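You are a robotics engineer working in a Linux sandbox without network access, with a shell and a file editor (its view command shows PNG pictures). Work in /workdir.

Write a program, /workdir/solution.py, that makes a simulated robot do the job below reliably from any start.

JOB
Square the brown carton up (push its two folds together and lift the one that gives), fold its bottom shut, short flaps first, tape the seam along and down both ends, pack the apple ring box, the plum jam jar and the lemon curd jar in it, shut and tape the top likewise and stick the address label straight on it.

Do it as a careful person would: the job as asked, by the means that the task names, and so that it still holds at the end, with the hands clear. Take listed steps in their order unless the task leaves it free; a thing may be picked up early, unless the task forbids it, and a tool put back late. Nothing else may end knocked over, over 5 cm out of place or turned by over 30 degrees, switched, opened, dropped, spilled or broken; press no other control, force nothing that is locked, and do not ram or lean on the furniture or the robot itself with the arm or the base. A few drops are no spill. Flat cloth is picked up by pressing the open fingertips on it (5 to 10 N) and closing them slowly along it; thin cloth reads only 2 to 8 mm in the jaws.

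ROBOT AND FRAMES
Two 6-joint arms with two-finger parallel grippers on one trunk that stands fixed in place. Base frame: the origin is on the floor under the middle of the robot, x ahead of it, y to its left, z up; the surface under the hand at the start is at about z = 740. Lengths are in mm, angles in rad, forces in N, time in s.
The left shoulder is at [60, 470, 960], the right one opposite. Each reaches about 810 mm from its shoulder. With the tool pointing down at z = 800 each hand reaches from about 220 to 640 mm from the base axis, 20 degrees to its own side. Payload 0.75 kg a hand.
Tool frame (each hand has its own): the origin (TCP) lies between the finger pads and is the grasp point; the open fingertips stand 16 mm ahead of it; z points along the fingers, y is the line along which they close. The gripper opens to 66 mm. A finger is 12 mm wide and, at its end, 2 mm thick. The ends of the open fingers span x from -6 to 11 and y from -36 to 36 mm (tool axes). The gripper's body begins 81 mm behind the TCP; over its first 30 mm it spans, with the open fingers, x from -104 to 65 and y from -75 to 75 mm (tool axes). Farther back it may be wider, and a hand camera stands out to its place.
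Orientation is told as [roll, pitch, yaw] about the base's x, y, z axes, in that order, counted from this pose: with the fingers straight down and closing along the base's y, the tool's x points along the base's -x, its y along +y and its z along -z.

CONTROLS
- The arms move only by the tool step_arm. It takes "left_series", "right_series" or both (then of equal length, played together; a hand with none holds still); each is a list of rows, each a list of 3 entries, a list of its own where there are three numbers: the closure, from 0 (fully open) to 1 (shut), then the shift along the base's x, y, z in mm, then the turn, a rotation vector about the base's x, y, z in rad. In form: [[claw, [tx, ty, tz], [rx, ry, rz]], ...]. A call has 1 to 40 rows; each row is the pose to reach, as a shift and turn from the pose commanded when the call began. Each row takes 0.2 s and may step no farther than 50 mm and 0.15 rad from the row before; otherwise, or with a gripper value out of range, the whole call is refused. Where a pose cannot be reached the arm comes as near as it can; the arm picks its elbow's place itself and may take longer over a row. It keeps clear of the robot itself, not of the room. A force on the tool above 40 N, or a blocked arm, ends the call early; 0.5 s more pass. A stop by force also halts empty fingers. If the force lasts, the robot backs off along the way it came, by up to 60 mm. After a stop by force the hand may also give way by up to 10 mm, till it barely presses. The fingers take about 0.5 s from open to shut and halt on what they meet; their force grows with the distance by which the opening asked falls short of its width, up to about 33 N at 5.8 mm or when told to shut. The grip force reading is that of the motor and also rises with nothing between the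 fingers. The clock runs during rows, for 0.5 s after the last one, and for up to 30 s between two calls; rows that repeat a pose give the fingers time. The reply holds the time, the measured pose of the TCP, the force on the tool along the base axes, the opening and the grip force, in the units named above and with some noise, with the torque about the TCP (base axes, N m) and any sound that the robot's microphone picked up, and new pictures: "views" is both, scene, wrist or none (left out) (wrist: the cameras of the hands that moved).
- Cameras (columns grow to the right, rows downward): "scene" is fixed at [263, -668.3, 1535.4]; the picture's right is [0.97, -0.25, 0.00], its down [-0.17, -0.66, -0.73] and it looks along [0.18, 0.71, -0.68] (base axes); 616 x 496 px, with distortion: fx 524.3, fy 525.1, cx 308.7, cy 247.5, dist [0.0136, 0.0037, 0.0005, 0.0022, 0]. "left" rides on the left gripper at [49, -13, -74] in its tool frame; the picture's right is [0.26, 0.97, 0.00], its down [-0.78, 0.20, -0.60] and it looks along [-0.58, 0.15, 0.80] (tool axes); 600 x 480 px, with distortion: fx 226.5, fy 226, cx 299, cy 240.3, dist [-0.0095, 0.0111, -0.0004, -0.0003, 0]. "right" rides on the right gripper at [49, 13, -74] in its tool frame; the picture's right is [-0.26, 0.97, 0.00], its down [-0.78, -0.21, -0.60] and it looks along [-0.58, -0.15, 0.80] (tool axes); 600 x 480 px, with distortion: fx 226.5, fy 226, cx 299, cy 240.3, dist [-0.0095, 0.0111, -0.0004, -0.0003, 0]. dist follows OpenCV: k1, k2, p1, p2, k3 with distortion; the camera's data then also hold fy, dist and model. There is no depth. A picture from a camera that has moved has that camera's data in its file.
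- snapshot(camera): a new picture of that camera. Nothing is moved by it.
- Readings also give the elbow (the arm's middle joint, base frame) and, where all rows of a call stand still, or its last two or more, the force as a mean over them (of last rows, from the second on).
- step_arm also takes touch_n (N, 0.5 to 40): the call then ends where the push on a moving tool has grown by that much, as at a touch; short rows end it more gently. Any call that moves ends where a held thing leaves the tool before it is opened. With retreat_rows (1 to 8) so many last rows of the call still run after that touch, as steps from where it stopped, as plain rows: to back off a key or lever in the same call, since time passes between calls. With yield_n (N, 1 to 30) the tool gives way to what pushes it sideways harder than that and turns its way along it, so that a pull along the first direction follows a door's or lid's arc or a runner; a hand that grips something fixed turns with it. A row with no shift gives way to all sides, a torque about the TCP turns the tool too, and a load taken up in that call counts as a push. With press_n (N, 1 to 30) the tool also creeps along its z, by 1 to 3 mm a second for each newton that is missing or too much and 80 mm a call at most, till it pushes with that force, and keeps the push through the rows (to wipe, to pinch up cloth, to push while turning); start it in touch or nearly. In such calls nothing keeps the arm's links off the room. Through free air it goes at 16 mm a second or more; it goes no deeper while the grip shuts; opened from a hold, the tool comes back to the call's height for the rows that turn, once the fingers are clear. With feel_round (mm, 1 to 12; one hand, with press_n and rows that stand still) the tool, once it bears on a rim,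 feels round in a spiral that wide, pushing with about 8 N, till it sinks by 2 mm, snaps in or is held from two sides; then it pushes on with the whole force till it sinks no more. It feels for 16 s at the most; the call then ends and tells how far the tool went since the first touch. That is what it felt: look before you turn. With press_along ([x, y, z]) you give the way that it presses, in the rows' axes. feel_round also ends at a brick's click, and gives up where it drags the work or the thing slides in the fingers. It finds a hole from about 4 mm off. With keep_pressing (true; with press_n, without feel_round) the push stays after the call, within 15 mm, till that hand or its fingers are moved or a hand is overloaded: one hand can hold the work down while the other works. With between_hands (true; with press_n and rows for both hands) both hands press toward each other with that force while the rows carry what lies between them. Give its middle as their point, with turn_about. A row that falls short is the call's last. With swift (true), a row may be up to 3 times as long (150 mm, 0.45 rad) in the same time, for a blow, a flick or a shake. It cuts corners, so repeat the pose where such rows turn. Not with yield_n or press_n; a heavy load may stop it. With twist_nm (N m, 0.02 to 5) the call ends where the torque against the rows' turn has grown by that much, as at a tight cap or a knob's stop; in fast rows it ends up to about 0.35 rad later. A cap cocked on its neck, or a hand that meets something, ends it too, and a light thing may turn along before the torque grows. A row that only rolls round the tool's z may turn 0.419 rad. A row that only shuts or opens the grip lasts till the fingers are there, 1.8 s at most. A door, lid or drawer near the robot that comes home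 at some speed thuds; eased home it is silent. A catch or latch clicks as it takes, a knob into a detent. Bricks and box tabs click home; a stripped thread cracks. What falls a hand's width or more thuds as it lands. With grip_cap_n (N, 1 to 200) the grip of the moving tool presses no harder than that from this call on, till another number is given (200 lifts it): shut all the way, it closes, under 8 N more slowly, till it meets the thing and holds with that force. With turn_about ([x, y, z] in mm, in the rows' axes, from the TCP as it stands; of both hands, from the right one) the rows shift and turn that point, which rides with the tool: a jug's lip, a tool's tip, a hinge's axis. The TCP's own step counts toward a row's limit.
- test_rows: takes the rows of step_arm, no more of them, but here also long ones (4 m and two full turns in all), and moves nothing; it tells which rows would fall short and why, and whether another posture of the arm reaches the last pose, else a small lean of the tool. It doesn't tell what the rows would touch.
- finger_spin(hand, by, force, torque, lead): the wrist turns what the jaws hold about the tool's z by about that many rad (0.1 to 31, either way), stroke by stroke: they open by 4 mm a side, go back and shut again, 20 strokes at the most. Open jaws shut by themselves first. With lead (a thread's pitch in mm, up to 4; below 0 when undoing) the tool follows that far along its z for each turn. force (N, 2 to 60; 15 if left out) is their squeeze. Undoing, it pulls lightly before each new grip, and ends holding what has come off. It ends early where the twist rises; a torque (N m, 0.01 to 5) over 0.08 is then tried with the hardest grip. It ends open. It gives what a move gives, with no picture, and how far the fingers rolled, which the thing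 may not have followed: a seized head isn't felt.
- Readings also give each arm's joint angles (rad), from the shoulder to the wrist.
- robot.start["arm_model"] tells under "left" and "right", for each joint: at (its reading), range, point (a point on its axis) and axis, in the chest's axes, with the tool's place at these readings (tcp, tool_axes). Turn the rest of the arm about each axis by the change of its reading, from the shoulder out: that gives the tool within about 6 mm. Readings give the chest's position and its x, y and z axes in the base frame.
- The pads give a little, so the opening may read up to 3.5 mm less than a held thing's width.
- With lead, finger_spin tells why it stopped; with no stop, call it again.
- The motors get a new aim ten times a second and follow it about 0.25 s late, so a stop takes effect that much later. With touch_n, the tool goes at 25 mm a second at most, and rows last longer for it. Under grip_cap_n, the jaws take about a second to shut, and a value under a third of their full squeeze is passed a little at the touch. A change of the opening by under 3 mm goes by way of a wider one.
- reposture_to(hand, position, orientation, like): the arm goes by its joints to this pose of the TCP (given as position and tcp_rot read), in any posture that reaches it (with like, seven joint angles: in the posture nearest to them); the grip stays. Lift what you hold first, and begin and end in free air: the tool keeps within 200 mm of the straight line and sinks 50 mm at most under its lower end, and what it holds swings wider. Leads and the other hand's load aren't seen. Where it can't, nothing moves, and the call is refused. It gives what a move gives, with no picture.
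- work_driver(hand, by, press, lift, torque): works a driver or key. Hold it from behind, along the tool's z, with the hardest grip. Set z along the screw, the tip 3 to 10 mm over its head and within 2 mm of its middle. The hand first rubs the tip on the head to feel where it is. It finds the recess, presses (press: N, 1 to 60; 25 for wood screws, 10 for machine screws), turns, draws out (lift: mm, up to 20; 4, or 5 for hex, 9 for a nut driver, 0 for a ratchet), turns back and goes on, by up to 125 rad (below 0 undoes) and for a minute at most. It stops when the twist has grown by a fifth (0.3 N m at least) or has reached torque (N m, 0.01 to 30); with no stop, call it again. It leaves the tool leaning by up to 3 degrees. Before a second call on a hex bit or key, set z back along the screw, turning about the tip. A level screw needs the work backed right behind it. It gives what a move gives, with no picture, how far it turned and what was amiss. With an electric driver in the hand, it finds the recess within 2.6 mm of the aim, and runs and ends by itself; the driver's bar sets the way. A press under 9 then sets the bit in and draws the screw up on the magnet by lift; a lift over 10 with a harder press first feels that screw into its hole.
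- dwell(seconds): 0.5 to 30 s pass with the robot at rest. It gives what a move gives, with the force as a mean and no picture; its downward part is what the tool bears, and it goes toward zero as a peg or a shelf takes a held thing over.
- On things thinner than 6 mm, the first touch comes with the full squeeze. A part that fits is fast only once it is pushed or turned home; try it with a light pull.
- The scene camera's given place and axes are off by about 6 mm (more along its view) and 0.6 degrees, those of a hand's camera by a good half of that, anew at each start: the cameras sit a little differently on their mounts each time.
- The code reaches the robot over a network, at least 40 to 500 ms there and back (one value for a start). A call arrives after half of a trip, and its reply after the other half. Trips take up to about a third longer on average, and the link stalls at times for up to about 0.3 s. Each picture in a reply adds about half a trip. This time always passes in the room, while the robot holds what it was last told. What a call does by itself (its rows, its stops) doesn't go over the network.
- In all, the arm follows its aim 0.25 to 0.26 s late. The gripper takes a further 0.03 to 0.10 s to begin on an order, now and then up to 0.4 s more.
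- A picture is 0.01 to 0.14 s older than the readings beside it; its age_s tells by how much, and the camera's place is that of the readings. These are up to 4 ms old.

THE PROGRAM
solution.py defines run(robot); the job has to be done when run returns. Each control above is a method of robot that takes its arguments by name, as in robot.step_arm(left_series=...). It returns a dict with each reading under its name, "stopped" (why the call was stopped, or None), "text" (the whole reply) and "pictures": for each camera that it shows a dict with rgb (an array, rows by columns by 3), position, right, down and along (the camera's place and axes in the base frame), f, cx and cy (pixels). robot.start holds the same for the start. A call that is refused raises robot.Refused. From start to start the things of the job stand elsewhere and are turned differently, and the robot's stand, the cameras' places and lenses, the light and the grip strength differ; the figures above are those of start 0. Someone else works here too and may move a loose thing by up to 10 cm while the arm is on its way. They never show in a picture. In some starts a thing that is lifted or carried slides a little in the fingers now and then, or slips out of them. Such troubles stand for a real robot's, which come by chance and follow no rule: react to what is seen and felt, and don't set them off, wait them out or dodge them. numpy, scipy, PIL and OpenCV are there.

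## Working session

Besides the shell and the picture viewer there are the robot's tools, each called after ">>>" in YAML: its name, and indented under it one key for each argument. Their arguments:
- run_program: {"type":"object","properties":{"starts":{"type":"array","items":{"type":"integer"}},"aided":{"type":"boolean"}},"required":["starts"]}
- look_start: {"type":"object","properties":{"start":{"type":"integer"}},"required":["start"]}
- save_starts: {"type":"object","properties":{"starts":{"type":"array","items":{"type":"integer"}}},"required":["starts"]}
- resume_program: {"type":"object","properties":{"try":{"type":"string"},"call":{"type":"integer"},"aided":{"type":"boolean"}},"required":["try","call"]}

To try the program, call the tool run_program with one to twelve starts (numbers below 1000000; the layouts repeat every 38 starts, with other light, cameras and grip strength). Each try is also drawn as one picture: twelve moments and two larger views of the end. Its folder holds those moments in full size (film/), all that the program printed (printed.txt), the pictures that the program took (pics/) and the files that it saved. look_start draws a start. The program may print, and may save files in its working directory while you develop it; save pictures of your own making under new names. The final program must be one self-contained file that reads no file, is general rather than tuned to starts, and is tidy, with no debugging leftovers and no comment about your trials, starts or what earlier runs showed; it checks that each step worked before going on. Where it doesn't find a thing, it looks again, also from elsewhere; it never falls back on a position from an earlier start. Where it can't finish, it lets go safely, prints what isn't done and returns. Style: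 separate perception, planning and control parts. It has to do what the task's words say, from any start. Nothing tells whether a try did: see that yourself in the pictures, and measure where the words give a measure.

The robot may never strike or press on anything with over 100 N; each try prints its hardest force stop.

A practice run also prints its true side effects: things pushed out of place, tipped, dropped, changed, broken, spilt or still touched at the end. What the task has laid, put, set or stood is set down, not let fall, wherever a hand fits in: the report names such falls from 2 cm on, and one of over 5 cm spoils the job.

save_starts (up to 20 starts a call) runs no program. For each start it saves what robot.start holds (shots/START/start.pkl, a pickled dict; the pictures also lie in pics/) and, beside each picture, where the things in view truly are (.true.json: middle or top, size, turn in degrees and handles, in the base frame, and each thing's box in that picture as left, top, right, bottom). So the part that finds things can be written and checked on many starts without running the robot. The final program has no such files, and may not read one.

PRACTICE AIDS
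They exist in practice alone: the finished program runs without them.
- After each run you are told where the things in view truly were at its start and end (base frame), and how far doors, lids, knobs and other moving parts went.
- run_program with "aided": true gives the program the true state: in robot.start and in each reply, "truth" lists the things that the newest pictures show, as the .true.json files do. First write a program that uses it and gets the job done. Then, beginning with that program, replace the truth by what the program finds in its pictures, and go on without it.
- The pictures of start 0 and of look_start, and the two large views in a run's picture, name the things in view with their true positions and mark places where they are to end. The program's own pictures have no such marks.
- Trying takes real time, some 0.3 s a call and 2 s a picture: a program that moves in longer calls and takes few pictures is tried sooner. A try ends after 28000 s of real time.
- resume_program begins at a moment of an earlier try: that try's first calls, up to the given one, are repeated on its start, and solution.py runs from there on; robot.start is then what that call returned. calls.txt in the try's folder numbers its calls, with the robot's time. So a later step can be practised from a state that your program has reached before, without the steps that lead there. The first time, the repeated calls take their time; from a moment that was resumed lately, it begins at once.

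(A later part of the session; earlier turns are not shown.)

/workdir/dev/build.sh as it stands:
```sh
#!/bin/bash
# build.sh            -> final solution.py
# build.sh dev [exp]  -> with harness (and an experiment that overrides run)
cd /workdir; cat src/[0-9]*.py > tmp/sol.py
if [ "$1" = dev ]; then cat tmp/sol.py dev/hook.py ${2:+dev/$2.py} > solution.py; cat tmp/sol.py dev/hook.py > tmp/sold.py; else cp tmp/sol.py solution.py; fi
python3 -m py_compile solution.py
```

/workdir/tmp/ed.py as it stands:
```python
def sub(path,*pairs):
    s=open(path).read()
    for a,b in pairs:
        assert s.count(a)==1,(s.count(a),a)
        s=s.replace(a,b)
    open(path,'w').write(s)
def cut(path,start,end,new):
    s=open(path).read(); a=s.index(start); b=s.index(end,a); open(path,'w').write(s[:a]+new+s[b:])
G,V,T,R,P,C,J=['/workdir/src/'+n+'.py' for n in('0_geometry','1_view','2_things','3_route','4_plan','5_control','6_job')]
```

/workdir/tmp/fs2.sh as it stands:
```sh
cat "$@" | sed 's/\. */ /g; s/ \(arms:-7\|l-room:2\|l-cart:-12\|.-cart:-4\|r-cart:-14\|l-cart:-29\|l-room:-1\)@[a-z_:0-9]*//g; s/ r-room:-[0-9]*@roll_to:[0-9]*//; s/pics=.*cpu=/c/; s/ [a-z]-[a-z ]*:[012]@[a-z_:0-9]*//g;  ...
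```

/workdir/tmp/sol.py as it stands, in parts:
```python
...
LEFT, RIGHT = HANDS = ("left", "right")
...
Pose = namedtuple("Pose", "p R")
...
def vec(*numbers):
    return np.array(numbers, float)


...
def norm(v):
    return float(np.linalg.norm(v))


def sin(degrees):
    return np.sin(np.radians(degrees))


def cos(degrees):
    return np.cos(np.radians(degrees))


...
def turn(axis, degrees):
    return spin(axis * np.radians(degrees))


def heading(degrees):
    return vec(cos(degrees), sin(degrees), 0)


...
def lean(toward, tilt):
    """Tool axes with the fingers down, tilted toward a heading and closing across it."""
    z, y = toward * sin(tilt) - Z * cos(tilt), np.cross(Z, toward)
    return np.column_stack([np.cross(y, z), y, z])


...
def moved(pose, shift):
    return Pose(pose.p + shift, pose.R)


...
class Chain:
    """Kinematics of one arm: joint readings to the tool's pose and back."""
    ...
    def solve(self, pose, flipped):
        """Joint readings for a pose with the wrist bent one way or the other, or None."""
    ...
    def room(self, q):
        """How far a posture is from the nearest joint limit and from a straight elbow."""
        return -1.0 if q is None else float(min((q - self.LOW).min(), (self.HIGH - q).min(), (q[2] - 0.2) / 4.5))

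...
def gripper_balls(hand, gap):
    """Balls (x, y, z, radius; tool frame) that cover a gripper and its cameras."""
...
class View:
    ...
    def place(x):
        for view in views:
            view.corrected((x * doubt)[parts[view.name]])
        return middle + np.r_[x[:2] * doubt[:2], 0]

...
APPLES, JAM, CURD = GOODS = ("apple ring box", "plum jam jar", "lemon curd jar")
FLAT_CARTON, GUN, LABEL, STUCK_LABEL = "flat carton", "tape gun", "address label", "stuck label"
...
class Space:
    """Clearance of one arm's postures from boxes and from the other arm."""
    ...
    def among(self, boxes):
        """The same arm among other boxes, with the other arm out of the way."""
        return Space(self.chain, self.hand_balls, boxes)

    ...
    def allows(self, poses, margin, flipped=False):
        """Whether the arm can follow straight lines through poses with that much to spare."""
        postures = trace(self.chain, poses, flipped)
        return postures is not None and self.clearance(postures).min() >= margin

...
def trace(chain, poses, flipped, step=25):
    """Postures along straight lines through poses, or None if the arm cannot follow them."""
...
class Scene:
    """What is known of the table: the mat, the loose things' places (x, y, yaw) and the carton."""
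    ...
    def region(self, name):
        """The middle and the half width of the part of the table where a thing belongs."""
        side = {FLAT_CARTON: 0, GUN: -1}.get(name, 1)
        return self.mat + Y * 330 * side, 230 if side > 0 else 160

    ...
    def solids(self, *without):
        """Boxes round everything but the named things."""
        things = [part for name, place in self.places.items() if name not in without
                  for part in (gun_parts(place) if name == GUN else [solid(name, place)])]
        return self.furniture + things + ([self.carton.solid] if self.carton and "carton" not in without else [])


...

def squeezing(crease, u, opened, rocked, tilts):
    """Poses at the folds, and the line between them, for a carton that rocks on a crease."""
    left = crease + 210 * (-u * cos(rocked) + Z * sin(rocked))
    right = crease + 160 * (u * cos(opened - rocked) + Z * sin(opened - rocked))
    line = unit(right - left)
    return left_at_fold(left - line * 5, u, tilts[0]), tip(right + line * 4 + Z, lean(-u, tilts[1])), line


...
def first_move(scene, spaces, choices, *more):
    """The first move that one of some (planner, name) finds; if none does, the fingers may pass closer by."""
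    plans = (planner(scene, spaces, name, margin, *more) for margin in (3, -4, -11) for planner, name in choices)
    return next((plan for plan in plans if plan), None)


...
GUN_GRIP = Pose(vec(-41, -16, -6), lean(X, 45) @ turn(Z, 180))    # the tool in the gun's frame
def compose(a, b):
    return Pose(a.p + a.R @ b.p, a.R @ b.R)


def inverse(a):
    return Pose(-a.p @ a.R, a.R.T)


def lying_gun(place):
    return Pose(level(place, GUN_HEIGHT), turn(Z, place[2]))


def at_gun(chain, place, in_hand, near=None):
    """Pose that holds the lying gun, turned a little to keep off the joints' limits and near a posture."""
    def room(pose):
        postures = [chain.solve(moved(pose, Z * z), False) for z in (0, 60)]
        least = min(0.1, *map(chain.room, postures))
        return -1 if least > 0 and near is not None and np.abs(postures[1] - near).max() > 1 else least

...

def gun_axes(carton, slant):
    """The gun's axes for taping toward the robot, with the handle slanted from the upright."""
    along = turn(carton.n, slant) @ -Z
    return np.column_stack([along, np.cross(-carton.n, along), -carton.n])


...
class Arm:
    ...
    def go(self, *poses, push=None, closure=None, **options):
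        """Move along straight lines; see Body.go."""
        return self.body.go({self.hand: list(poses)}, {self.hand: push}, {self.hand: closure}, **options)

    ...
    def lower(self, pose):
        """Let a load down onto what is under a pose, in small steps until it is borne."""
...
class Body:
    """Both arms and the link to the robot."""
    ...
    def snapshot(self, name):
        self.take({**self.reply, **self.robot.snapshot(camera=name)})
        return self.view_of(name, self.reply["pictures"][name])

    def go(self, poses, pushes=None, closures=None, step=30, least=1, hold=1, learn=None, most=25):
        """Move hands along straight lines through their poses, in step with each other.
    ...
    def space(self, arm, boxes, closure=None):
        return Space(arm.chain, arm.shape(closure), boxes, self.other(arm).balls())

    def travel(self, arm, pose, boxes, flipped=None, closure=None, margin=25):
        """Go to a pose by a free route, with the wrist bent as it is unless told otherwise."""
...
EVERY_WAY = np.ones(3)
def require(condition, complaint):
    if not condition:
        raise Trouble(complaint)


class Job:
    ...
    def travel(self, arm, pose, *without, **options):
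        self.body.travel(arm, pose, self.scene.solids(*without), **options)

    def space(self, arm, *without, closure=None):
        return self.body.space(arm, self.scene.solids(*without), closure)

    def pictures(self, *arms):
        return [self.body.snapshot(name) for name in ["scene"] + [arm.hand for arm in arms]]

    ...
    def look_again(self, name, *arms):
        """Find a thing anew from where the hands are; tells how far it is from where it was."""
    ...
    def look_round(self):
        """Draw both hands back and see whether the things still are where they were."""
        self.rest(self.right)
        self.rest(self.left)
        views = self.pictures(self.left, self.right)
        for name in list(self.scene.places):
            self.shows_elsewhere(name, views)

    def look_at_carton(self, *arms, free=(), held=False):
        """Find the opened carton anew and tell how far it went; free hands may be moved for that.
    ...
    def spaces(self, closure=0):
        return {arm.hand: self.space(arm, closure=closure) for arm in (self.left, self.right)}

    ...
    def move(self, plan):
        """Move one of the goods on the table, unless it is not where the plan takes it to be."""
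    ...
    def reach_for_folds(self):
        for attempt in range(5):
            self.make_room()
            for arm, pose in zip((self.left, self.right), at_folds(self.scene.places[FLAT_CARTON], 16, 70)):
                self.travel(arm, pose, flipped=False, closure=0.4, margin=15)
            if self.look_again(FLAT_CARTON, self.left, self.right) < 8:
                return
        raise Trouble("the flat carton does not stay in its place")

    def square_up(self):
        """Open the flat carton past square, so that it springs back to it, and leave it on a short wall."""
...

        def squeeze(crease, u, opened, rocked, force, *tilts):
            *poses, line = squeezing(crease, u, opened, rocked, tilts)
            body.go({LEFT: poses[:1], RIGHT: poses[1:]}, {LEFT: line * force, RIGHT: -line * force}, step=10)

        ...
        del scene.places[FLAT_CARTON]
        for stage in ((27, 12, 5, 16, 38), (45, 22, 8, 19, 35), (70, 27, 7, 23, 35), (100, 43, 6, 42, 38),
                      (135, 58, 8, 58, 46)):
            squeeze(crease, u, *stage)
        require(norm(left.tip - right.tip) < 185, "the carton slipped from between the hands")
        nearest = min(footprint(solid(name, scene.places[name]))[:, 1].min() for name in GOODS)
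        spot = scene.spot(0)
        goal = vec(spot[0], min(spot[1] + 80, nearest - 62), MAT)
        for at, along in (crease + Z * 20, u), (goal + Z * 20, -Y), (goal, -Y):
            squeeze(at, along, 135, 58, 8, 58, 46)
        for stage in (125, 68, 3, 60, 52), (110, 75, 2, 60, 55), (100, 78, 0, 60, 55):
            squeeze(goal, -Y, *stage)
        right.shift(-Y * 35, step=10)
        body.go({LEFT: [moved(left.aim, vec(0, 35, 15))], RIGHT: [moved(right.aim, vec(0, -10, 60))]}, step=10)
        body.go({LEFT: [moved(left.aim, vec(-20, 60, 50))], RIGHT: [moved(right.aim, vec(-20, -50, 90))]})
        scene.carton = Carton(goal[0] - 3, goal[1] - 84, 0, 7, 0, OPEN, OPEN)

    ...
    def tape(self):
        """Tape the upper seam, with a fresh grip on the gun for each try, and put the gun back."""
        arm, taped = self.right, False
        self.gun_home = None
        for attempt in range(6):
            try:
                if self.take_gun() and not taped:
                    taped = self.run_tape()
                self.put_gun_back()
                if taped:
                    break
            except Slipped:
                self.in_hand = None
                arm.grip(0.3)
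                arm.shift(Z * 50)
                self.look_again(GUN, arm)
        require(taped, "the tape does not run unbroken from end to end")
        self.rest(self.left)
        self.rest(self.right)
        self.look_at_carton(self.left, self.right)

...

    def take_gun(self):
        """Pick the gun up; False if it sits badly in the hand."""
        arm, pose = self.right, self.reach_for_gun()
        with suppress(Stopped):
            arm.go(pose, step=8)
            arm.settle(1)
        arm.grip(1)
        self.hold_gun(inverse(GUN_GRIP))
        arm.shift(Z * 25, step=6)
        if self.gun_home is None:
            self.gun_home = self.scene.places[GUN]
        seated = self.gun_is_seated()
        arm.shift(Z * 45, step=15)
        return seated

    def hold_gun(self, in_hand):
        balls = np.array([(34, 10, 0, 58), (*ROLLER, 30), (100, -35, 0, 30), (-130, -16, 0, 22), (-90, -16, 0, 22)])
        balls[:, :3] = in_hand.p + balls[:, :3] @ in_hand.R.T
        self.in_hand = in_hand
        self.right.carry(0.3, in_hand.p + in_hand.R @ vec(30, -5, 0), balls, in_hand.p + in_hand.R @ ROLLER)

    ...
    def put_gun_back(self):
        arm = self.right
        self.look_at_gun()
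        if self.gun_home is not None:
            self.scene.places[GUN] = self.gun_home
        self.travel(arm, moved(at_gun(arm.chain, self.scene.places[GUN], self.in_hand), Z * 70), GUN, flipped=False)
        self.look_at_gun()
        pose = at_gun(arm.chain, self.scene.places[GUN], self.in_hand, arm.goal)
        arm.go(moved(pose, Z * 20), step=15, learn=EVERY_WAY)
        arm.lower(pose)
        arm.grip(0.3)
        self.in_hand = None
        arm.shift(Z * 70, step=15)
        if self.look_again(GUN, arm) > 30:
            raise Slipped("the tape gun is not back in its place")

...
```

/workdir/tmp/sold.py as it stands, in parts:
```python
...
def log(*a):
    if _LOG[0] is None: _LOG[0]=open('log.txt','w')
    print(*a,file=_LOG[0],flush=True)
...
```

View /workdir/tmp/a.png

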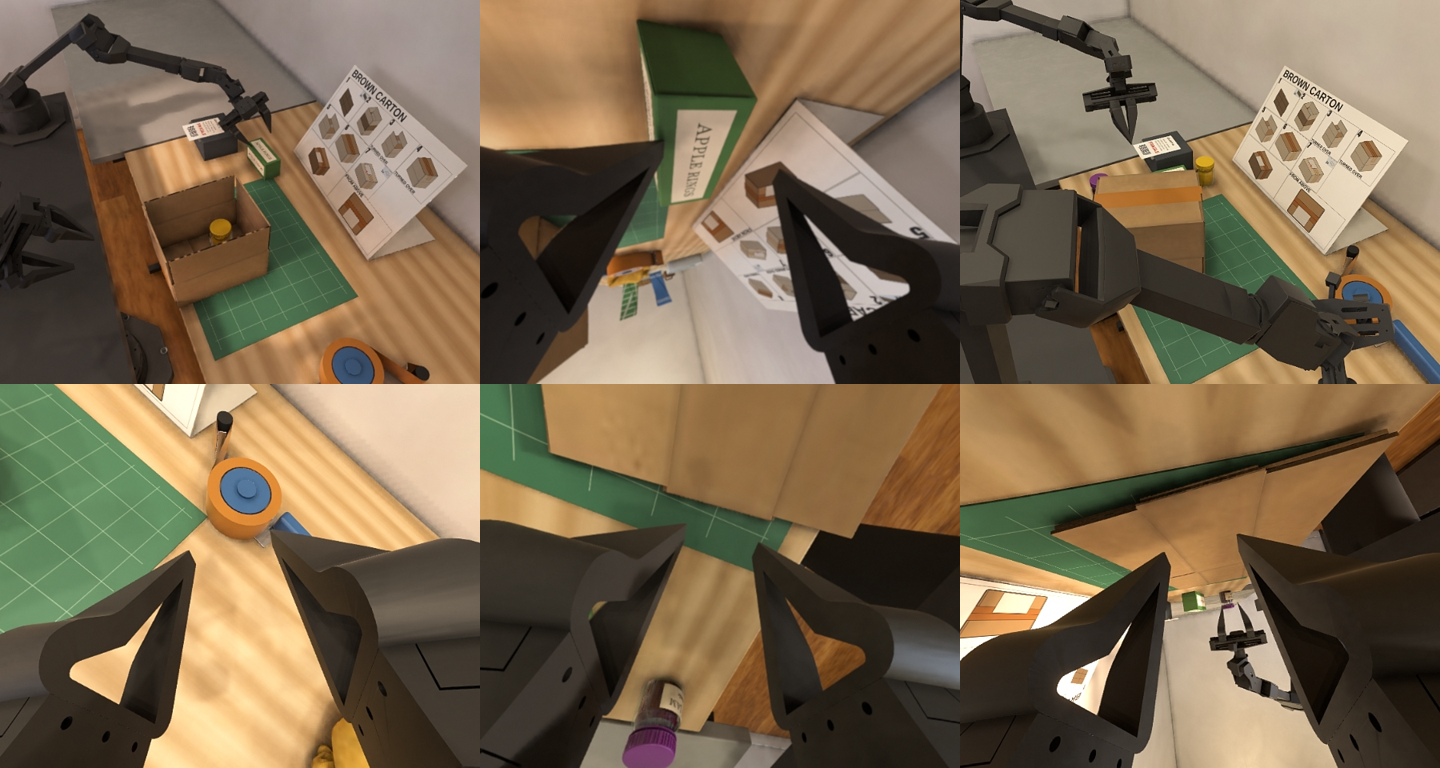

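```bash
cd /workdir; cat dev/x3.py; sed -n 1,200p dev/hook.py | cut -c1-230
```

```text
STOP=99


# ---------------------------------------------------------------- dev harness
import pickle,time,os,glob,copyreg
np.set_printoptions(precision=1,suppress=True,linewidth=200)
_LOG=[None]
def log(*a):
    if _LOG[0] is None: _LOG[0]=open('log.txt','w')
    print(*a,file=_LOG[0],flush=True)
class Spy:
    def __init__(s,r):
        s.rips=0; s.r=r; s.start=r.start; s.Refused=r.Refused; s.n=0; s.T={}; s.seen=set(); s.o=r.start; s.see(r.start)
    def see(s,o):
        if o.get('truth'): s.seen=set()
        for t in o.get('truth') or []: k=t['name'].replace('brown carton ',''); s.T[k]=t; s.seen.add(k)
        x=[l for l in o.get('text','').split('\n') if l and not l.startswith(('left_','right_','left joints','right joints','time','chest','pictures','truth','taken','stopped: None'))]
        if x==['heard: rip']: s.rips=getattr(s,'rips',0)+1; x=[]
        if x and s.n: log('   txt #%d'%s.n,' | '.join(x)[:200])
        s.o={**s.o,**o}
    def __getattr__(s,k):
        if k.startswith('__'): raise AttributeError(k)
        f=getattr(s.r,k)
        def call(**a):
            try: o=f(**a)
            except s.Refused as e: log('   REFUSED',k,str(e)[:100]); raise
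            s.n+=1; s.see(o); return o
        return call
def _pack(v):
    d=dict(v.__dict__); d['rgb']=cv2.imencode('.jpg',v.rgb[...,::-1],[1,98,cv2.IMWRITE_JPEG_SAMPLING_FACTOR,cv2.IMWRITE_JPEG_SAMPLING_FACTOR_444])[1]
    return {k:(tuple(x) if isinstance(x,Pose) else x) for k,x in d.items() if k!='cache'}
def unpack(d):
    v=View.__new__(View); v.__dict__.update(d); v.rgb=cv2.imdecode(d['rgb'],1)[...,::-1].copy(); v.given=Pose(*d['given']); v.cache={}
    if 'tool' in d: v.tool=Pose(*d['tool'])
    return v
import io,traceback,sys
SPIED=['seam_is_taped']; TRACE=(); STOP=99; SKIP=(); VERBOSE=True; PATCH=[]
class _P(pickle.Pickler):
    def persistent_id(s,o):
        if isinstance(o,Spy): return 'robot'
        if isinstance(o,type) and globals().get(o.__name__) is o: return 'c'+o.__name__
def _dumps(o): f=io.BytesIO(); _P(f).dump(o); return f.getvalue()
def _loads(b,r):
    class U(pickle.Unpickler):
        def persistent_load(s,k): return r if k=='robot' else globals()[k[1:]]
    return U(io.BytesIO(b)).load()
def _i(v): return '['+' '.join('%.0f'%x for x in v)+']'
def _flaps(T): return ' '.join('%s=%.0f'%(k[0]+k.split()[1][0],t['now']) for k,t in sorted(T.items(),key=lambda kt:kt[0].split()[::-1]) if 'now' in t and (abs(t['now'])>1.5 and 'flap' in k or k=='left wall'))
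def _true_carton(r):
    T=r.T
    if 'brown carton' not in T or 'back wall' not in T: return None
    a,b=vec(*T['brown carton']['centre']),vec(*T['back wall']['centre']); m=(a+b)/2
    ax=vec(*T.get('front top flap',T['back wall'])['axis']); ax=ax if abs(ax[2])<.7 else vec(*T['left wall']['axis'])
    return vec(*m,wrapped(azimuth(ax),180),T['brown carton']['tilt'])
def _true_place(r,name):
    T=r.T
    if name==FLAT_CARTON:
        c=T.get('brown carton'); return c and vec(*(vec(*c['centre'])+heading(c['yaw'])*80)[:2],c['yaw'],c['centre'][2],c['tilt'])
    name=LABEL if name==STUCK_LABEL else name; t=T.get('blue tape gun' if name==GUN else name); return t and vec(*t['centre'][:2],t['yaw']+90*(name==LABEL),t['centre'][2],t['tilt'])
def _gun_err(v,ih,T):
    t=T.get('blue tape gun'); g=compose(v.tool,ih)
    if not t: return ''
    c=(vec(*t['centre'])-g.p)@g.R; h=(vec(*t['handles'][0])-g.p)@g.R
    return 'centre %s roller w %.1f'%(_i(c),c[2]+(c[2]-h[2])*139/94)
def _conv(c): return Carton(*c[:5],*[{'open':OPEN,'shut':SHUT,None:(None,None,None,None)}.get(x,x) for x in c[5:]])
def _old(job):
    job.body.__dict__.setdefault('sounds',[]); job.__dict__.setdefault('taken',None); job.__dict__.setdefault('gun_home',None)
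    if job.scene and job.scene.carton: job.scene.carton=_conv(job.scene.carton)
def run(robot):
    r=Spy(robot); job=Job(r); first=0; states={}; kept=[]; t0=time.time()
    def key(o): return (o['time'],*o['left_position'],*o['right_position'])
    if robot.start['time']>0:
        best=(25,)
        for f in sorted(glob.glob('/workdir/runs/*/state.pkl'))[::-1][:60]:
            for k,x in pickle.load(open(f,'rb')).items():
                e=np.abs(vec(*k[1:])-key(robot.start)[1:]).max()+abs(k[0]-robot.start['time'])/(1+.01*k[0])
                if e<best[0]: best=(e,f,x)
        first,r.n,T,job=_loads(best[2],r); r.T={**T,**r.T}; job.body.take(robot.start); _old(job); log('restored',best[:2],first)
    depth=[0]
    def hands(): return ' '.join('%s%s m%s F%s g%.0f'%(a.hand[0],_i(a.tip),_i(a.miss()),_i(a.force),a.gap) for a in job.body.arms.values())
    def wrap(name):
        f=getattr(Job,name)
        def g(s,*a,**k):
            log('%s> %s #%d t=%.0f'%(' '*depth[0],name,r.n,r.o['time']),*[x if isinstance(x,(str,int,float)) else x.hand if isinstance(x,Arm) else _i(x) if isinstance(x,np.ndarray) else '' for x in a]); depth[0]+=1
            try: out=f(s,*a,**k)
            finally: depth[0]-=1
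            tc=_true_carton(r); log('%s< %s'%(' '*depth[0],name),out if out is not None else '',tc is not None and _i(tc),_flaps(r.T)); return out
        setattr(Job,name,g)
    for n,f in list(vars(Job).items()):
        if callable(f) and n not in('__init__','steps','travel','space','spaces','pictures','rest','tour','clamp','trim_together','set_flaps','hold_gun','label_way','look_again','look_at_carton','look_at_gun','search','carry','lea
    def keep(tag,views,*more):
        kept.append((tag,r.n,[_pack(v) for v in views],{k:dict(t,seen=k in r.seen) for k,t in r.T.items()},*more))
        with open('views.pkl','ab') as f: pickle.dump(kept.pop(),f)
    G=globals(); _find,_fc,_fh,_go,_cal=find,find_carton,find_gun_in_hand,Body.go,calibrate
    def find_(views,name,*a,**k):
        x=_find(views,name,*a,**k); t=_true_place(r,name)
        log('     find #%d'%r.n,name,x is not None and _i(x),'err',x is not None and t is not None and np.r_[x[:2]-t[:2],wrapped(x[2]-t[2],180)*(len(KINDS[name].yaws)>1)],'true',t is not None and _i(t))
        if len(views)<5 or name==GUN: keep('find',views,name,a,k)
        return x
    def fc(views,c,span):
        x,f=_fc(views,c,span); t=_true_carton(r)
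        log('     carton #%d'%r.n,span,_i(x[:4]),'moved',_i(np.subtract(x[:3],c[:3])),'err',t is not None and np.subtract(x[:3],t[[0,1,3]]),'share %.2f n %d'%f[1:],c[4:],_flaps(r.T))
        keep('carton',views,tuple(c),span); return x,f
    def fh(view,exp):
        x=_fh(view,exp); log('     in hand #%d'%r.n,x and (x.p-exp.p,np.degrees(spin_of(x.R@exp.R.T))),x and _gun_err(view,x,r.T)); keep('hand',[view],tuple(exp)); return x
    def go(s,poses,*a,**k):
        try: _go(s,poses,*a,**k)
        finally:
            fr=[f for f in traceback.extract_stack()[:-1] if f.name not in('go','shift','grip','g','clamp')][-1]
            if VERBOSE and 'roll_along' not in [f.name for f in traceback.extract_stack()]: log('       #%d %s:%d'%(r.n,fr.name[:10],fr.lineno),hands())
            elif VERBOSE:
                c=job.scene.carton; g=compose(job.right.pose,job.in_hand); p=g.p+g.R@ROLLER-c.rim; F=job.right.force
                log('       ~%d'%r.n,_i([p@c.e,p@c.n,p[2]-2]),'F',_i([F@c.e,F@c.n,F[2]]),'ax %.0f %.0f'%(np.degrees(g.R[:,2]@c.e),np.degrees(g.R[2,2])),'rips',r.rips)
            if any(t in f.name for t in TRACE for f in traceback.extract_stack()):
                r.snapshot(camera='scene'); x=''
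                if job.in_hand is not None:
                    v=s.snapshot(RIGHT); ih=_fh(v,job.in_hand); c=job.scene.carton; T=r.T['blue tape gun']; rel=lambda p:_i([(p-c.rim)@c.e,(p-c.rim)@c.n,p[2]-c.rim[2]-2])
                    s_=turn(c.n,11.2)@unit(vec(*T['centre'])-T['handles'][0]); tr=vec(*T['centre'])+139*s_-50.5*np.cross(-c.n,s_)
                    g=ih and compose(job.right.pose,ih); x='roller true %s seen %s slant %.0f/%.0f'%(rel(tr),g and rel(g.p+g.R@ROLLER),-np.degrees(np.arcsin(s_@c.e)),-np.degrees(np.arcsin(g.R[:,0]@c.e)) if g else 99)
                tc=_true_carton(r); log('            T',tc is not None and _i(tc),_flaps(r.T),x)
    def cal(views,m):
        o=_cal(views,m); log('     cal',o[1],o[2]); return o
    def spy(name):
        f=G[name]
        def g(views,*a):
            x=f(views,*a); log('     %s #%d'%(name,r.n),x); keep(name,views,*[tuple(v) if isinstance(v,tuple) else v for v in a]); return x
        G[name]=g
    for name in SPIED: spy(name)
    G.update(find=find_,find_carton=fc,find_gun_in_hand=fh,calibrate=cal); Body.go=go
    for p in PATCH: p(job,r)
    steps=job.steps()
    for i,(what,step) in list(enumerate(steps))[first:]:
        reply=job.body.reply; job.body.reply=None; states[key(r.o)]=_dumps((i,r.n,r.T,job)); job.body.reply=reply; pickle.dump(states,open('state.pkl','wb'))
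        if i>STOP: return print('stop at',i,'#%d'%r.n)
        log('== %d %s #%d t=%.0f real=%.0f'%(i,what,r.n,r.o['time'],time.time()-t0))
        if i in SKIP: continue
        try: step()
        except (Trouble,robot.Refused) as e:
            w='/'.join('%s:%d'%(f.name,f.lineno) for f in traceback.extract_tb(e.__traceback__) if f.name not in('g','run'))
            log('FAIL',e,w); print('FAIL',i,'#%d'%r.n,str(e)[:100],w); job.pictures(job.left,job.right); return
        except Exception: log(traceback.format_exc()); print(traceback.format_exc()[-600:]); return
    log('== done #%d t=%.0f real=%.0f'%(r.n,r.o['time'],time.time()-t0)); print('done')
```

```bash
cd /workdir; N=1 python3 dev/sim2.py 35 2>&1 | W=400 sh tmp/fs2.sh; for s in 115 117 119 123; do W=150 tmp/L 081_start$s 'square the carton' | grep "squeeze\|square_up" | sed -n 6,15p | cut -c1-150; echo; done
```

```text
low True low True low True 35 ok t=1117 c21 r-plat:-4@travel l-lemon:-2@leave_walls flat[482 -177 -83]>[380 -154 -83] lemo[453 112 10]>[327 54 0]l0 plum[412 213 -84]>[327 54 0]l0 appl[656 109 -88]>[327 66 -90]l13
 #84 squeeze:1994 l[390 -32 884] m[4 4 -2] F[6 -0 -0] g40 r[376 -277 881] m[0 -4 -4] F[-0 -5 2] g40
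 #85 squeeze:1994 l[391 -74 918] m[-0 2 -2] F[-0 12 3] g40 r[379 -231 898] m[1 0 1] F[-3 -12 -1] g40
 #86 squeeze:1994 l[397 -72 919] m[-7 -3 -1] F[-1 17 4] g40 r[384 -229 897] m[-4 12 4] F[-7 -18 3] g40
 #87 squeeze:1994 l[390 -72 931] m[0 0 5] F[0 9 -2] g40 r[378 -230 916] m[1 -1 2] F[-0 -9 -6] g40
 #88 squeeze:1994 l[391 78 935] m[1 1 1] F[5 6 -1] g40 r[390 -80 915] m[2 -0 4] F[-6 -12 -2] g40
 #89 squeeze:1994 l[391 79 915] m[1 -0 1] F[1 11 5] g40 r[390 -79 898] m[2 -1 -0] F[-0 -10 3] g40
 #90 squeeze:1994 l[390 42 933] m[2 4 0] F[-2 4 2] g40 r[388 -126 877] m[4 -5 -1] F[-1 -1 2] g40
 #91 squeeze:1994 l[390 19 942] m[2 2 1] F[-4 4 0] g40 r[389 -171 834] m[3 -4 -1] F[1 -0 1] g40
 #92 squeeze:1994 l[392 11 945] m[-0 -1 1] F[-3 4 0] g40 r[391 -190 800] m[1 -1 0] F[0 0 -0] g40
 #93 square_up:2024 l[392 10 945] m[-0 0 0] F[-2 3 1] g40 r[391 -226 801] m[1 -1 0] F[3 2 -4] g40

 #91 squeeze:1994 l[367 -84 880] m[6 2 2] F[5 -5 -2] g40 r[423 -322 880] m[5 -8 -3] F[4 -3 0] g40
 #92 squeeze:1994 l[375 -124 916] m[7 -1 -0] F[-2 10 2] g40 r[411 -276 899] m[6 -4 -1] F[3 -7 -2] g40
 #93 squeeze:1994 l[381 -124 916] m[2 -5 2] F[-6 16 3] g40 r[414 -275 899] m[-0 8 2] F[5 -13 -4] g40
 #94 squeeze:1994 l[378 -122 929] m[4 -3 8] F[0 4 -3] g40 r[412 -275 917] m[5 -5 1] F[2 -6 -4] g40
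 #95 squeeze:1994 l[385 78 934] m[7 1 2] F[4 4 -2] g40 r[385 -78 916] m[7 -2 3] F[-4 -10 -1] g40
 #96 squeeze:1994 l[387 79 917] m[5 0 -0] F[2 9 4] g40 r[384 -77 898] m[8 -3 1] F[-0 -8 2] g40
 #97 squeeze:1994 l[385 45 931] m[7 1 2] F[-4 3 1] g40 r[385 -126 877] m[7 -4 -1] F[0 0 1] g40
 #98 squeeze:1994 l[387 22 940] m[5 -1 3] F[-4 4 0] g40 r[389 -172 833] m[3 -3 -1] F[1 0 2] g40
 #99 squeeze:1994 l[391 14 944] m[1 -3 1] F[-4 3 0] g40 r[390 -192 799] m[2 1 1] F[-0 1 1] g40
 #100 square_up:2024 l[391 13 944] m[1 -3 1] F[-4 3 2] g40 r[389 -228 801] m[3 1 -0] F[2 0 -4] g40

 #67 squeeze:1994 l[366 -10 882] m[6 5 0] F[6 -1 -1] g40 r[345 -252 880] m[1 -5 -3] F[1 -3 -1] g40
 #68 squeeze:1994 l[364 -48 916] m[5 -0 0] F[-3 12 2] g39 r[349 -203 899] m[3 -3 -1] F[-2 -8 0] g40
 #69 squeeze:1994 l[370 -47 918] m[-2 -4 0] F[-2 16 4] g40 r[354 -201 897] m[-1 8 4] F[-5 -17 0] g40
 #70 squeeze:1994 l[364 -48 932] m[4 -0 4] F[1 7 -2] g40 r[348 -203 917] m[4 -3 2] F[-0 -6 -6] g40
 #71 squeeze:1994 l[387 77 934] m[5 2 2] F[5 4 -2] g39 r[387 -79 918] m[5 -1 0] F[-5 -11 -1] g40
 #72 squeeze:1994 l[388 78 916] m[4 2 0] F[-0 8 4] g39 r[387 -78 898] m[5 -2 -0] F[-0 -9 3] g40
 #73 squeeze:1994 l[386 43 932] m[6 3 1] F[-3 3 1] g39 r[387 -126 878] m[5 -5 -2] F[0 0 1] g40
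 #74 squeeze:1994 l[387 21 942] m[5 1 1] F[-3 4 0] g39 r[388 -171 834] m[4 -3 -1] F[-0 -0 1] g40
 #75 squeeze:1994 l[392 12 946] m[-0 -2 -1] F[-4 3 1] g39 r[391 -191 800] m[1 -0 1] F[0 0 1] g40
 #76 square_up:2024 l[392 11 946] m[0 -1 -1] F[-4 2 1] g39 r[391 -226 800] m[1 -0 0] F[3 2 -4] g40

 #105 squeeze:1994 l[359 -21 746] m[1 1 5] F[5 3 -4] g39 r[363 -376 831] m[0 -4 -2] F[2 -11 1] g40
 #106 squeeze:1994 l[360 -26 783] m[1 1 1] F[3 0 -3] g39 r[364 -397 784] m[-0 -3 0] F[-3 -5 2] g40
 #107 squeeze:1994 l[360 -37 817] m[1 1 2] F[1 7 -2] g40 r[364 -389 807] m[-0 -2 -2] F[2 -7 -2] g40
 #108 squeeze:1994 l[360 -46 836] m[1 2 -1] F[5 -0 -0] g40 r[364 -357 856] m[-1 -5 -4] F[0 -5 -1] g40
 #109 squeeze:1994 l[355 -82 883] m[6 4 -1] F[6 -3 -1] g39 r[363 -325 881] m[-1 -6 -4] F[2 -2 -2] g40
 #110 squeeze:1994 l[360 -121 917] m[2 -0 -1] F[-4 14 2] g39 r[363 -279 901] m[-0 -2 -3] F[-3 -10 -1] g40
 #111 squeeze:1994 l[367 -121 921] m[-5 -4 -3] F[-3 17 4] g40 r[368 -276 898] m[-6 10 3] F[-3 -17 -2] g40
 #112 squeeze:1994 l[361 -119 932] m[0 -2 4] F[1 7 -2] g40 r[363 -277 920] m[-0 -3 -2] F[0 -8 -5] g40
 #113 squeeze:1994 l[391 77 935] m[1 2 1] F[4 7 -1] g40 r[391 -80 918] m[1 0 0] F[-4 -12 -2] g40
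 #114 squeeze:1994 l[392 78 916] m[0 1 0] F[2 8 3] g39 r[392 -79 899] m[-0 -1 -0] F[0 -8 1] g40
```

```bash
cd /workdir/tmp; cat > e87.py <<'EOF'
from ed import *
sub(P,('''def squeezing(crease, u, opened, rocked, tilts):
    """Poses at the folds, and the line between them, for a carton that rocks on a crease."""
    left = crease + 210 * (-u * cos(rocked) + Z * sin(rocked))
''','''def squeezing(crease, u, opened, rocked, tilts, below):
    """Poses at the folds, the left one some way below its own, and the line between them.

    The carton is opened by one angle and rocked on a crease by another.
    """
    left = crease + (210 - below) * (-u * cos(rocked) + Z * sin(rocked))
'''),
('''def gun_axes(carton''','''def plan_fetching(space, place, home):
    """Poses that take the gun by its handle, with any grip that reaches it, and lay it down at home; or None."""
    def grip(at, cant):
        return compose(lying_gun(at), Pose(GUN_GRIP.p, turn(X, cant) @ lean(X, tilt) @ turn(Z, spin)))

    for cant, tilt, spin in itertools.product((0, 8, -8, 15, -15, 22, -22), (45, 20, 0, -20, -40), (180, 0)):
        start, end = grip(place, cant), grip(home, 0)
        if space.allows([moved(pose, Z * up) for pose, up in (
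                (start, 70), (start, 0), (start, 30), (end, 30), (end, 0), (end, 70))], 0):
            return start, end
    return None


def gun_axes(carton'''))
sub(J,('''        def squeeze(crease, u, opened, rocked, force, *tilts):
            *poses, line = squeezing(crease, u, opened, rocked, tilts)
''','''        def squeeze(crease, u, opened, rocked, force, *tilts, below=0):
            *poses, line = squeezing(crease, u, opened, rocked, tilts, below)
'''),
('''        for at, along in (crease + Z * 20, u), (goal + Z * 20, -Y), (goal, -Y):
            squeeze(at, along, 135, 58, 8, 58, 46)
        for stage in (125, 68, 3, 60, 52), (110, 75, 2, 60, 55), (100, 78, 0, 60, 55):
            squeeze(goal, -Y, *stage)
''','''        for at, along in (crease + Z * 28, u), (goal + Z * 28, -Y), (goal, -Y):
            squeeze(at, along, 135, 58, 8, 58, 46)
        for *stage, below in (131, 68, 4, 60, 50, 4), (114, 76, 2, 60, 55, 16), (100, 78, 0, 60, 55, 24):
            squeeze(goal, -Y, *stage, below=below)
'''),
('''        for attempt in range(5):
            self.travel(arm, moved(grip(), Z * 70), flipped=False, closure=0.3, margin=20)
''','''        for attempt in range(6):
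            if min(arm.chain.room(arm.chain.solve(moved(grip(), Z * up), False)) for up in (0, 70)) <= 0:
                self.fetch_gun()
                continue
            self.travel(arm, moved(grip(), Z * 70), flipped=False, closure=0.3, margin=20)
'''),
('''    def take_gun(self):
''','''    def fetch_gun(self):
        """Bring the gun back from where the grip for taping does not reach it."""
        arm, scene = self.right, self.scene
        home = scene.region(GUN)[0] if self.gun_home is None else self.gun_home
        plan = plan_fetching(self.space(arm, closure=0.3).among(scene.solids(GUN)[2:]), scene.places[GUN], home)
        require(plan, "the tape gun is out of reach")
        start, end = plan
        self.travel(arm, moved(start, Z * 70), flipped=False, closure=0.3, margin=20)
        if self.look_again(GUN, arm) > 6:
            return
        with suppress(Stopped):
            arm.go(start, step=8)
        arm.grip(1)
        self.hold_gun(compose(inverse(end), lying_gun(home)))
        arm.go(moved(start, Z * 30), moved(end, Z * 30), step=10)
        scene.places[GUN] = home
        self.lay_gun_down(end)

    def take_gun(self):
'''),
('''        arm.go(moved(pose, Z * 20), step=15, learn=EVERY_WAY)
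        arm.lower(pose)
''','''        arm.go(moved(pose, Z * 20), step=15, learn=EVERY_WAY)
        self.lay_gun_down(pose)

    def lay_gun_down(self, pose):
        arm = self.right
        arm.lower(pose)
'''))
sub(J,('''            if min(arm.chain.room(arm.chain.solve(moved(grip(), Z * up), False)) for up in (0, 70)) <= 0:
''','''            if trace(arm.chain, [moved(grip(), Z * 70), grip()], False) is None:
'''))
EOF
python3 e87.py; cd ..; cat > dev/x9.py <<'EOF'
STOP=2; TRACE=('squeeze','transfer')
def _p(job,r):
    a=r.T.get('apple ring box',{}).get('centre',[0,0])
    steps=job.steps()
    def after():
        job.square_up(); job.look_at_carton(job.left,job.right)
    steps[2]=('square the carton',after)
    if abs(a[0]-656)<2:
        def apples():
            job.look_round(); job.scene.places.pop(FLAT_CARTON)
            plan=first_move(job.scene,job.spaces(),[(plan_relay,APPLES)]); log('plan',plan)
            try: job.move(plan)
            finally: job.pictures(job.left); log(r.T['apple ring box'])
        steps[1:3]=[('apples',apples),('none',lambda:0)]
        _s=Body.send
        def send(s,rows):
            try: _s(s,rows)
            finally:
                if 'transfer' in [f.name for f in traceback.extract_stack()]:
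                    r.snapshot(camera='left'); t=r.T['apple ring box']; log('   box',t['centre'],t['yaw'],t['tilt'],'q',np.degrees(job.left.q),'room',job.left.chain.room(job.left.goal))
        Body.send=send
    if abs(a[0]-487)<2 and abs(a[1]-88)<2:
        def gun():
            sc,arm=job.scene,job.right; home=sc.places[GUN]; sc.places.pop(FLAT_CARTON)
            for far in vec(640,-470,78),vec(540,-500,-120):
                job.gun_home=far
                for i in range(3):
                    if norm(sc.places[GUN]-far)>40: job.fetch_gun()
                job.gun_home=home; _pf=plan_fetching
                def pf(space,place,h):
                    ok=space.allows; space.allows=lambda poses,m:abs(poses[0].R[2,1])>(.2 if far[0]>600 else -1) and poses[0].R[:,2]@np.cross(Z,heading(place[2]))<.01 and ok(poses,m); return _pf(space,place,h)
                globals()['plan_fetching']=pf
                for i in range(3):
                    if norm(sc.places[GUN]-home)>40: job.fetch_gun()
                globals()['plan_fetching']=_pf
        steps[1:3]=[('gun',gun),('none',lambda:0)]
    job.steps=lambda:steps
PATCH=[_p]
EOF
dev/build.sh dev x9; cat > tmp/t.py <<'EOF'
from sol import *
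sc=Scene(vec(490,-150,0)); ch=Chain(RIGHT); sp=Space(ch,gripper_balls(RIGHT,46),sc.solids()[2:]); home=vec(560,-480,10)
for far in vec(640,-470,78),vec(540,-500,-120): print(plan_fetching(sp,home,far) is not None,plan_fetching(sp,far,home) is not None)
for x in 450,550,620,690,730:
  s=''
  for yaw in range(-180,180,30):
    p=vec(x,-480,yaw); g=at_gun(ch,p,inverse(GUN_GRIP)); pl=plan_fetching(sp,p,home)
    s+=' std' if trace(ch,[moved(g,Z*70),g],False) is not None else '  --' if not pl else ' %3.0f'%np.degrees(np.arcsin(pl[0].R[2,1]))
  print(x,s)
EOF
cd tmp; python3 t.py; cd ..; for s in 115 117 119 123 124 125 126 135 136 139 141 143; do W=110 tmp/L 081_start$s 'stand the carton bottom' | grep -m1 "carton #"; done
```

```text
True True
True True
450  std std std std std std std std std std std std
550    0   0 std std std std std std std std   0   0
620   -0   0   0 std std std   0 std std   0  -0  -0
690   --  --  --   8 std std   0 std std  22  15  --
730   --  --  --  -- std std   0 std  22  --  --  --
 carton #98 24 [392 -113 0 4] moved [3 11 0] err [ 1.  -0.7  0. ] share 0.68 n 366 (0, O, O) lw=86
 carton #105 24 [392 -115 0 6] moved [3 9 0] err [-0.1  0.7  0.3] share 0.56 n 233 (0, O, O) lw=82
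 carton #81 24 [385 -113 -0 6] moved [-4 11 -0] err [-5.6 -0.   0.5] share 0.63 n 316 (0, O, O) lw=84
 carton #123 24 [393 -115 0 6] moved [4 9 0] err [ 1.7 -0.6  0.1] share 0.64 n 221 (0, O, O) lw=84
 carton #79 24 [389 -113 -1 6] moved [0 11 -1] err [-2.5 -0.1 -0.2] share 0.60 n 318 (0, O, O) lw=83
 carton #148 24 [388 -124 -0 10] moved [-1 0 -0] err [-1.  -1.7 -0.2] share 0.62 n 227 (0, O, O) lw=80
 carton #147 24 [387 -117 1 4] moved [-2 11 1] err [-4.1 -1.3 -0. ] share 0.55 n 270 (0, O, O) lw=85
 carton #80 24 [390 -129 -0 13] moved [1 -5 -0] err [ 2.5  1.7 -0. ] share 0.75 n 392 (0, O, O) lw=77
 carton #104 24 [388 -112 0 6] moved [-1 12 0] err [ 1.2 -0.1  0. ] share 0.58 n 243 (0, O, O) lw=84
 carton #104 24 [391 -114 0 5] moved [2 10 0] err [ 4.9 -3.4 -0.2] share 0.58 n 302 (0, O, O) lw=85
 carton #105 24 [391 -111 -0 5] moved [2 13 -0] err [ 2.6 -2.4 -0. ] share 0.61 n 220 (0, O, O) lw=84
 carton #126 24 [388 -116 1 5] moved [-1 8 1] err [-3.8 -2.3  0.2] share 0.66 n 238 (0, O, O) lw=85
```

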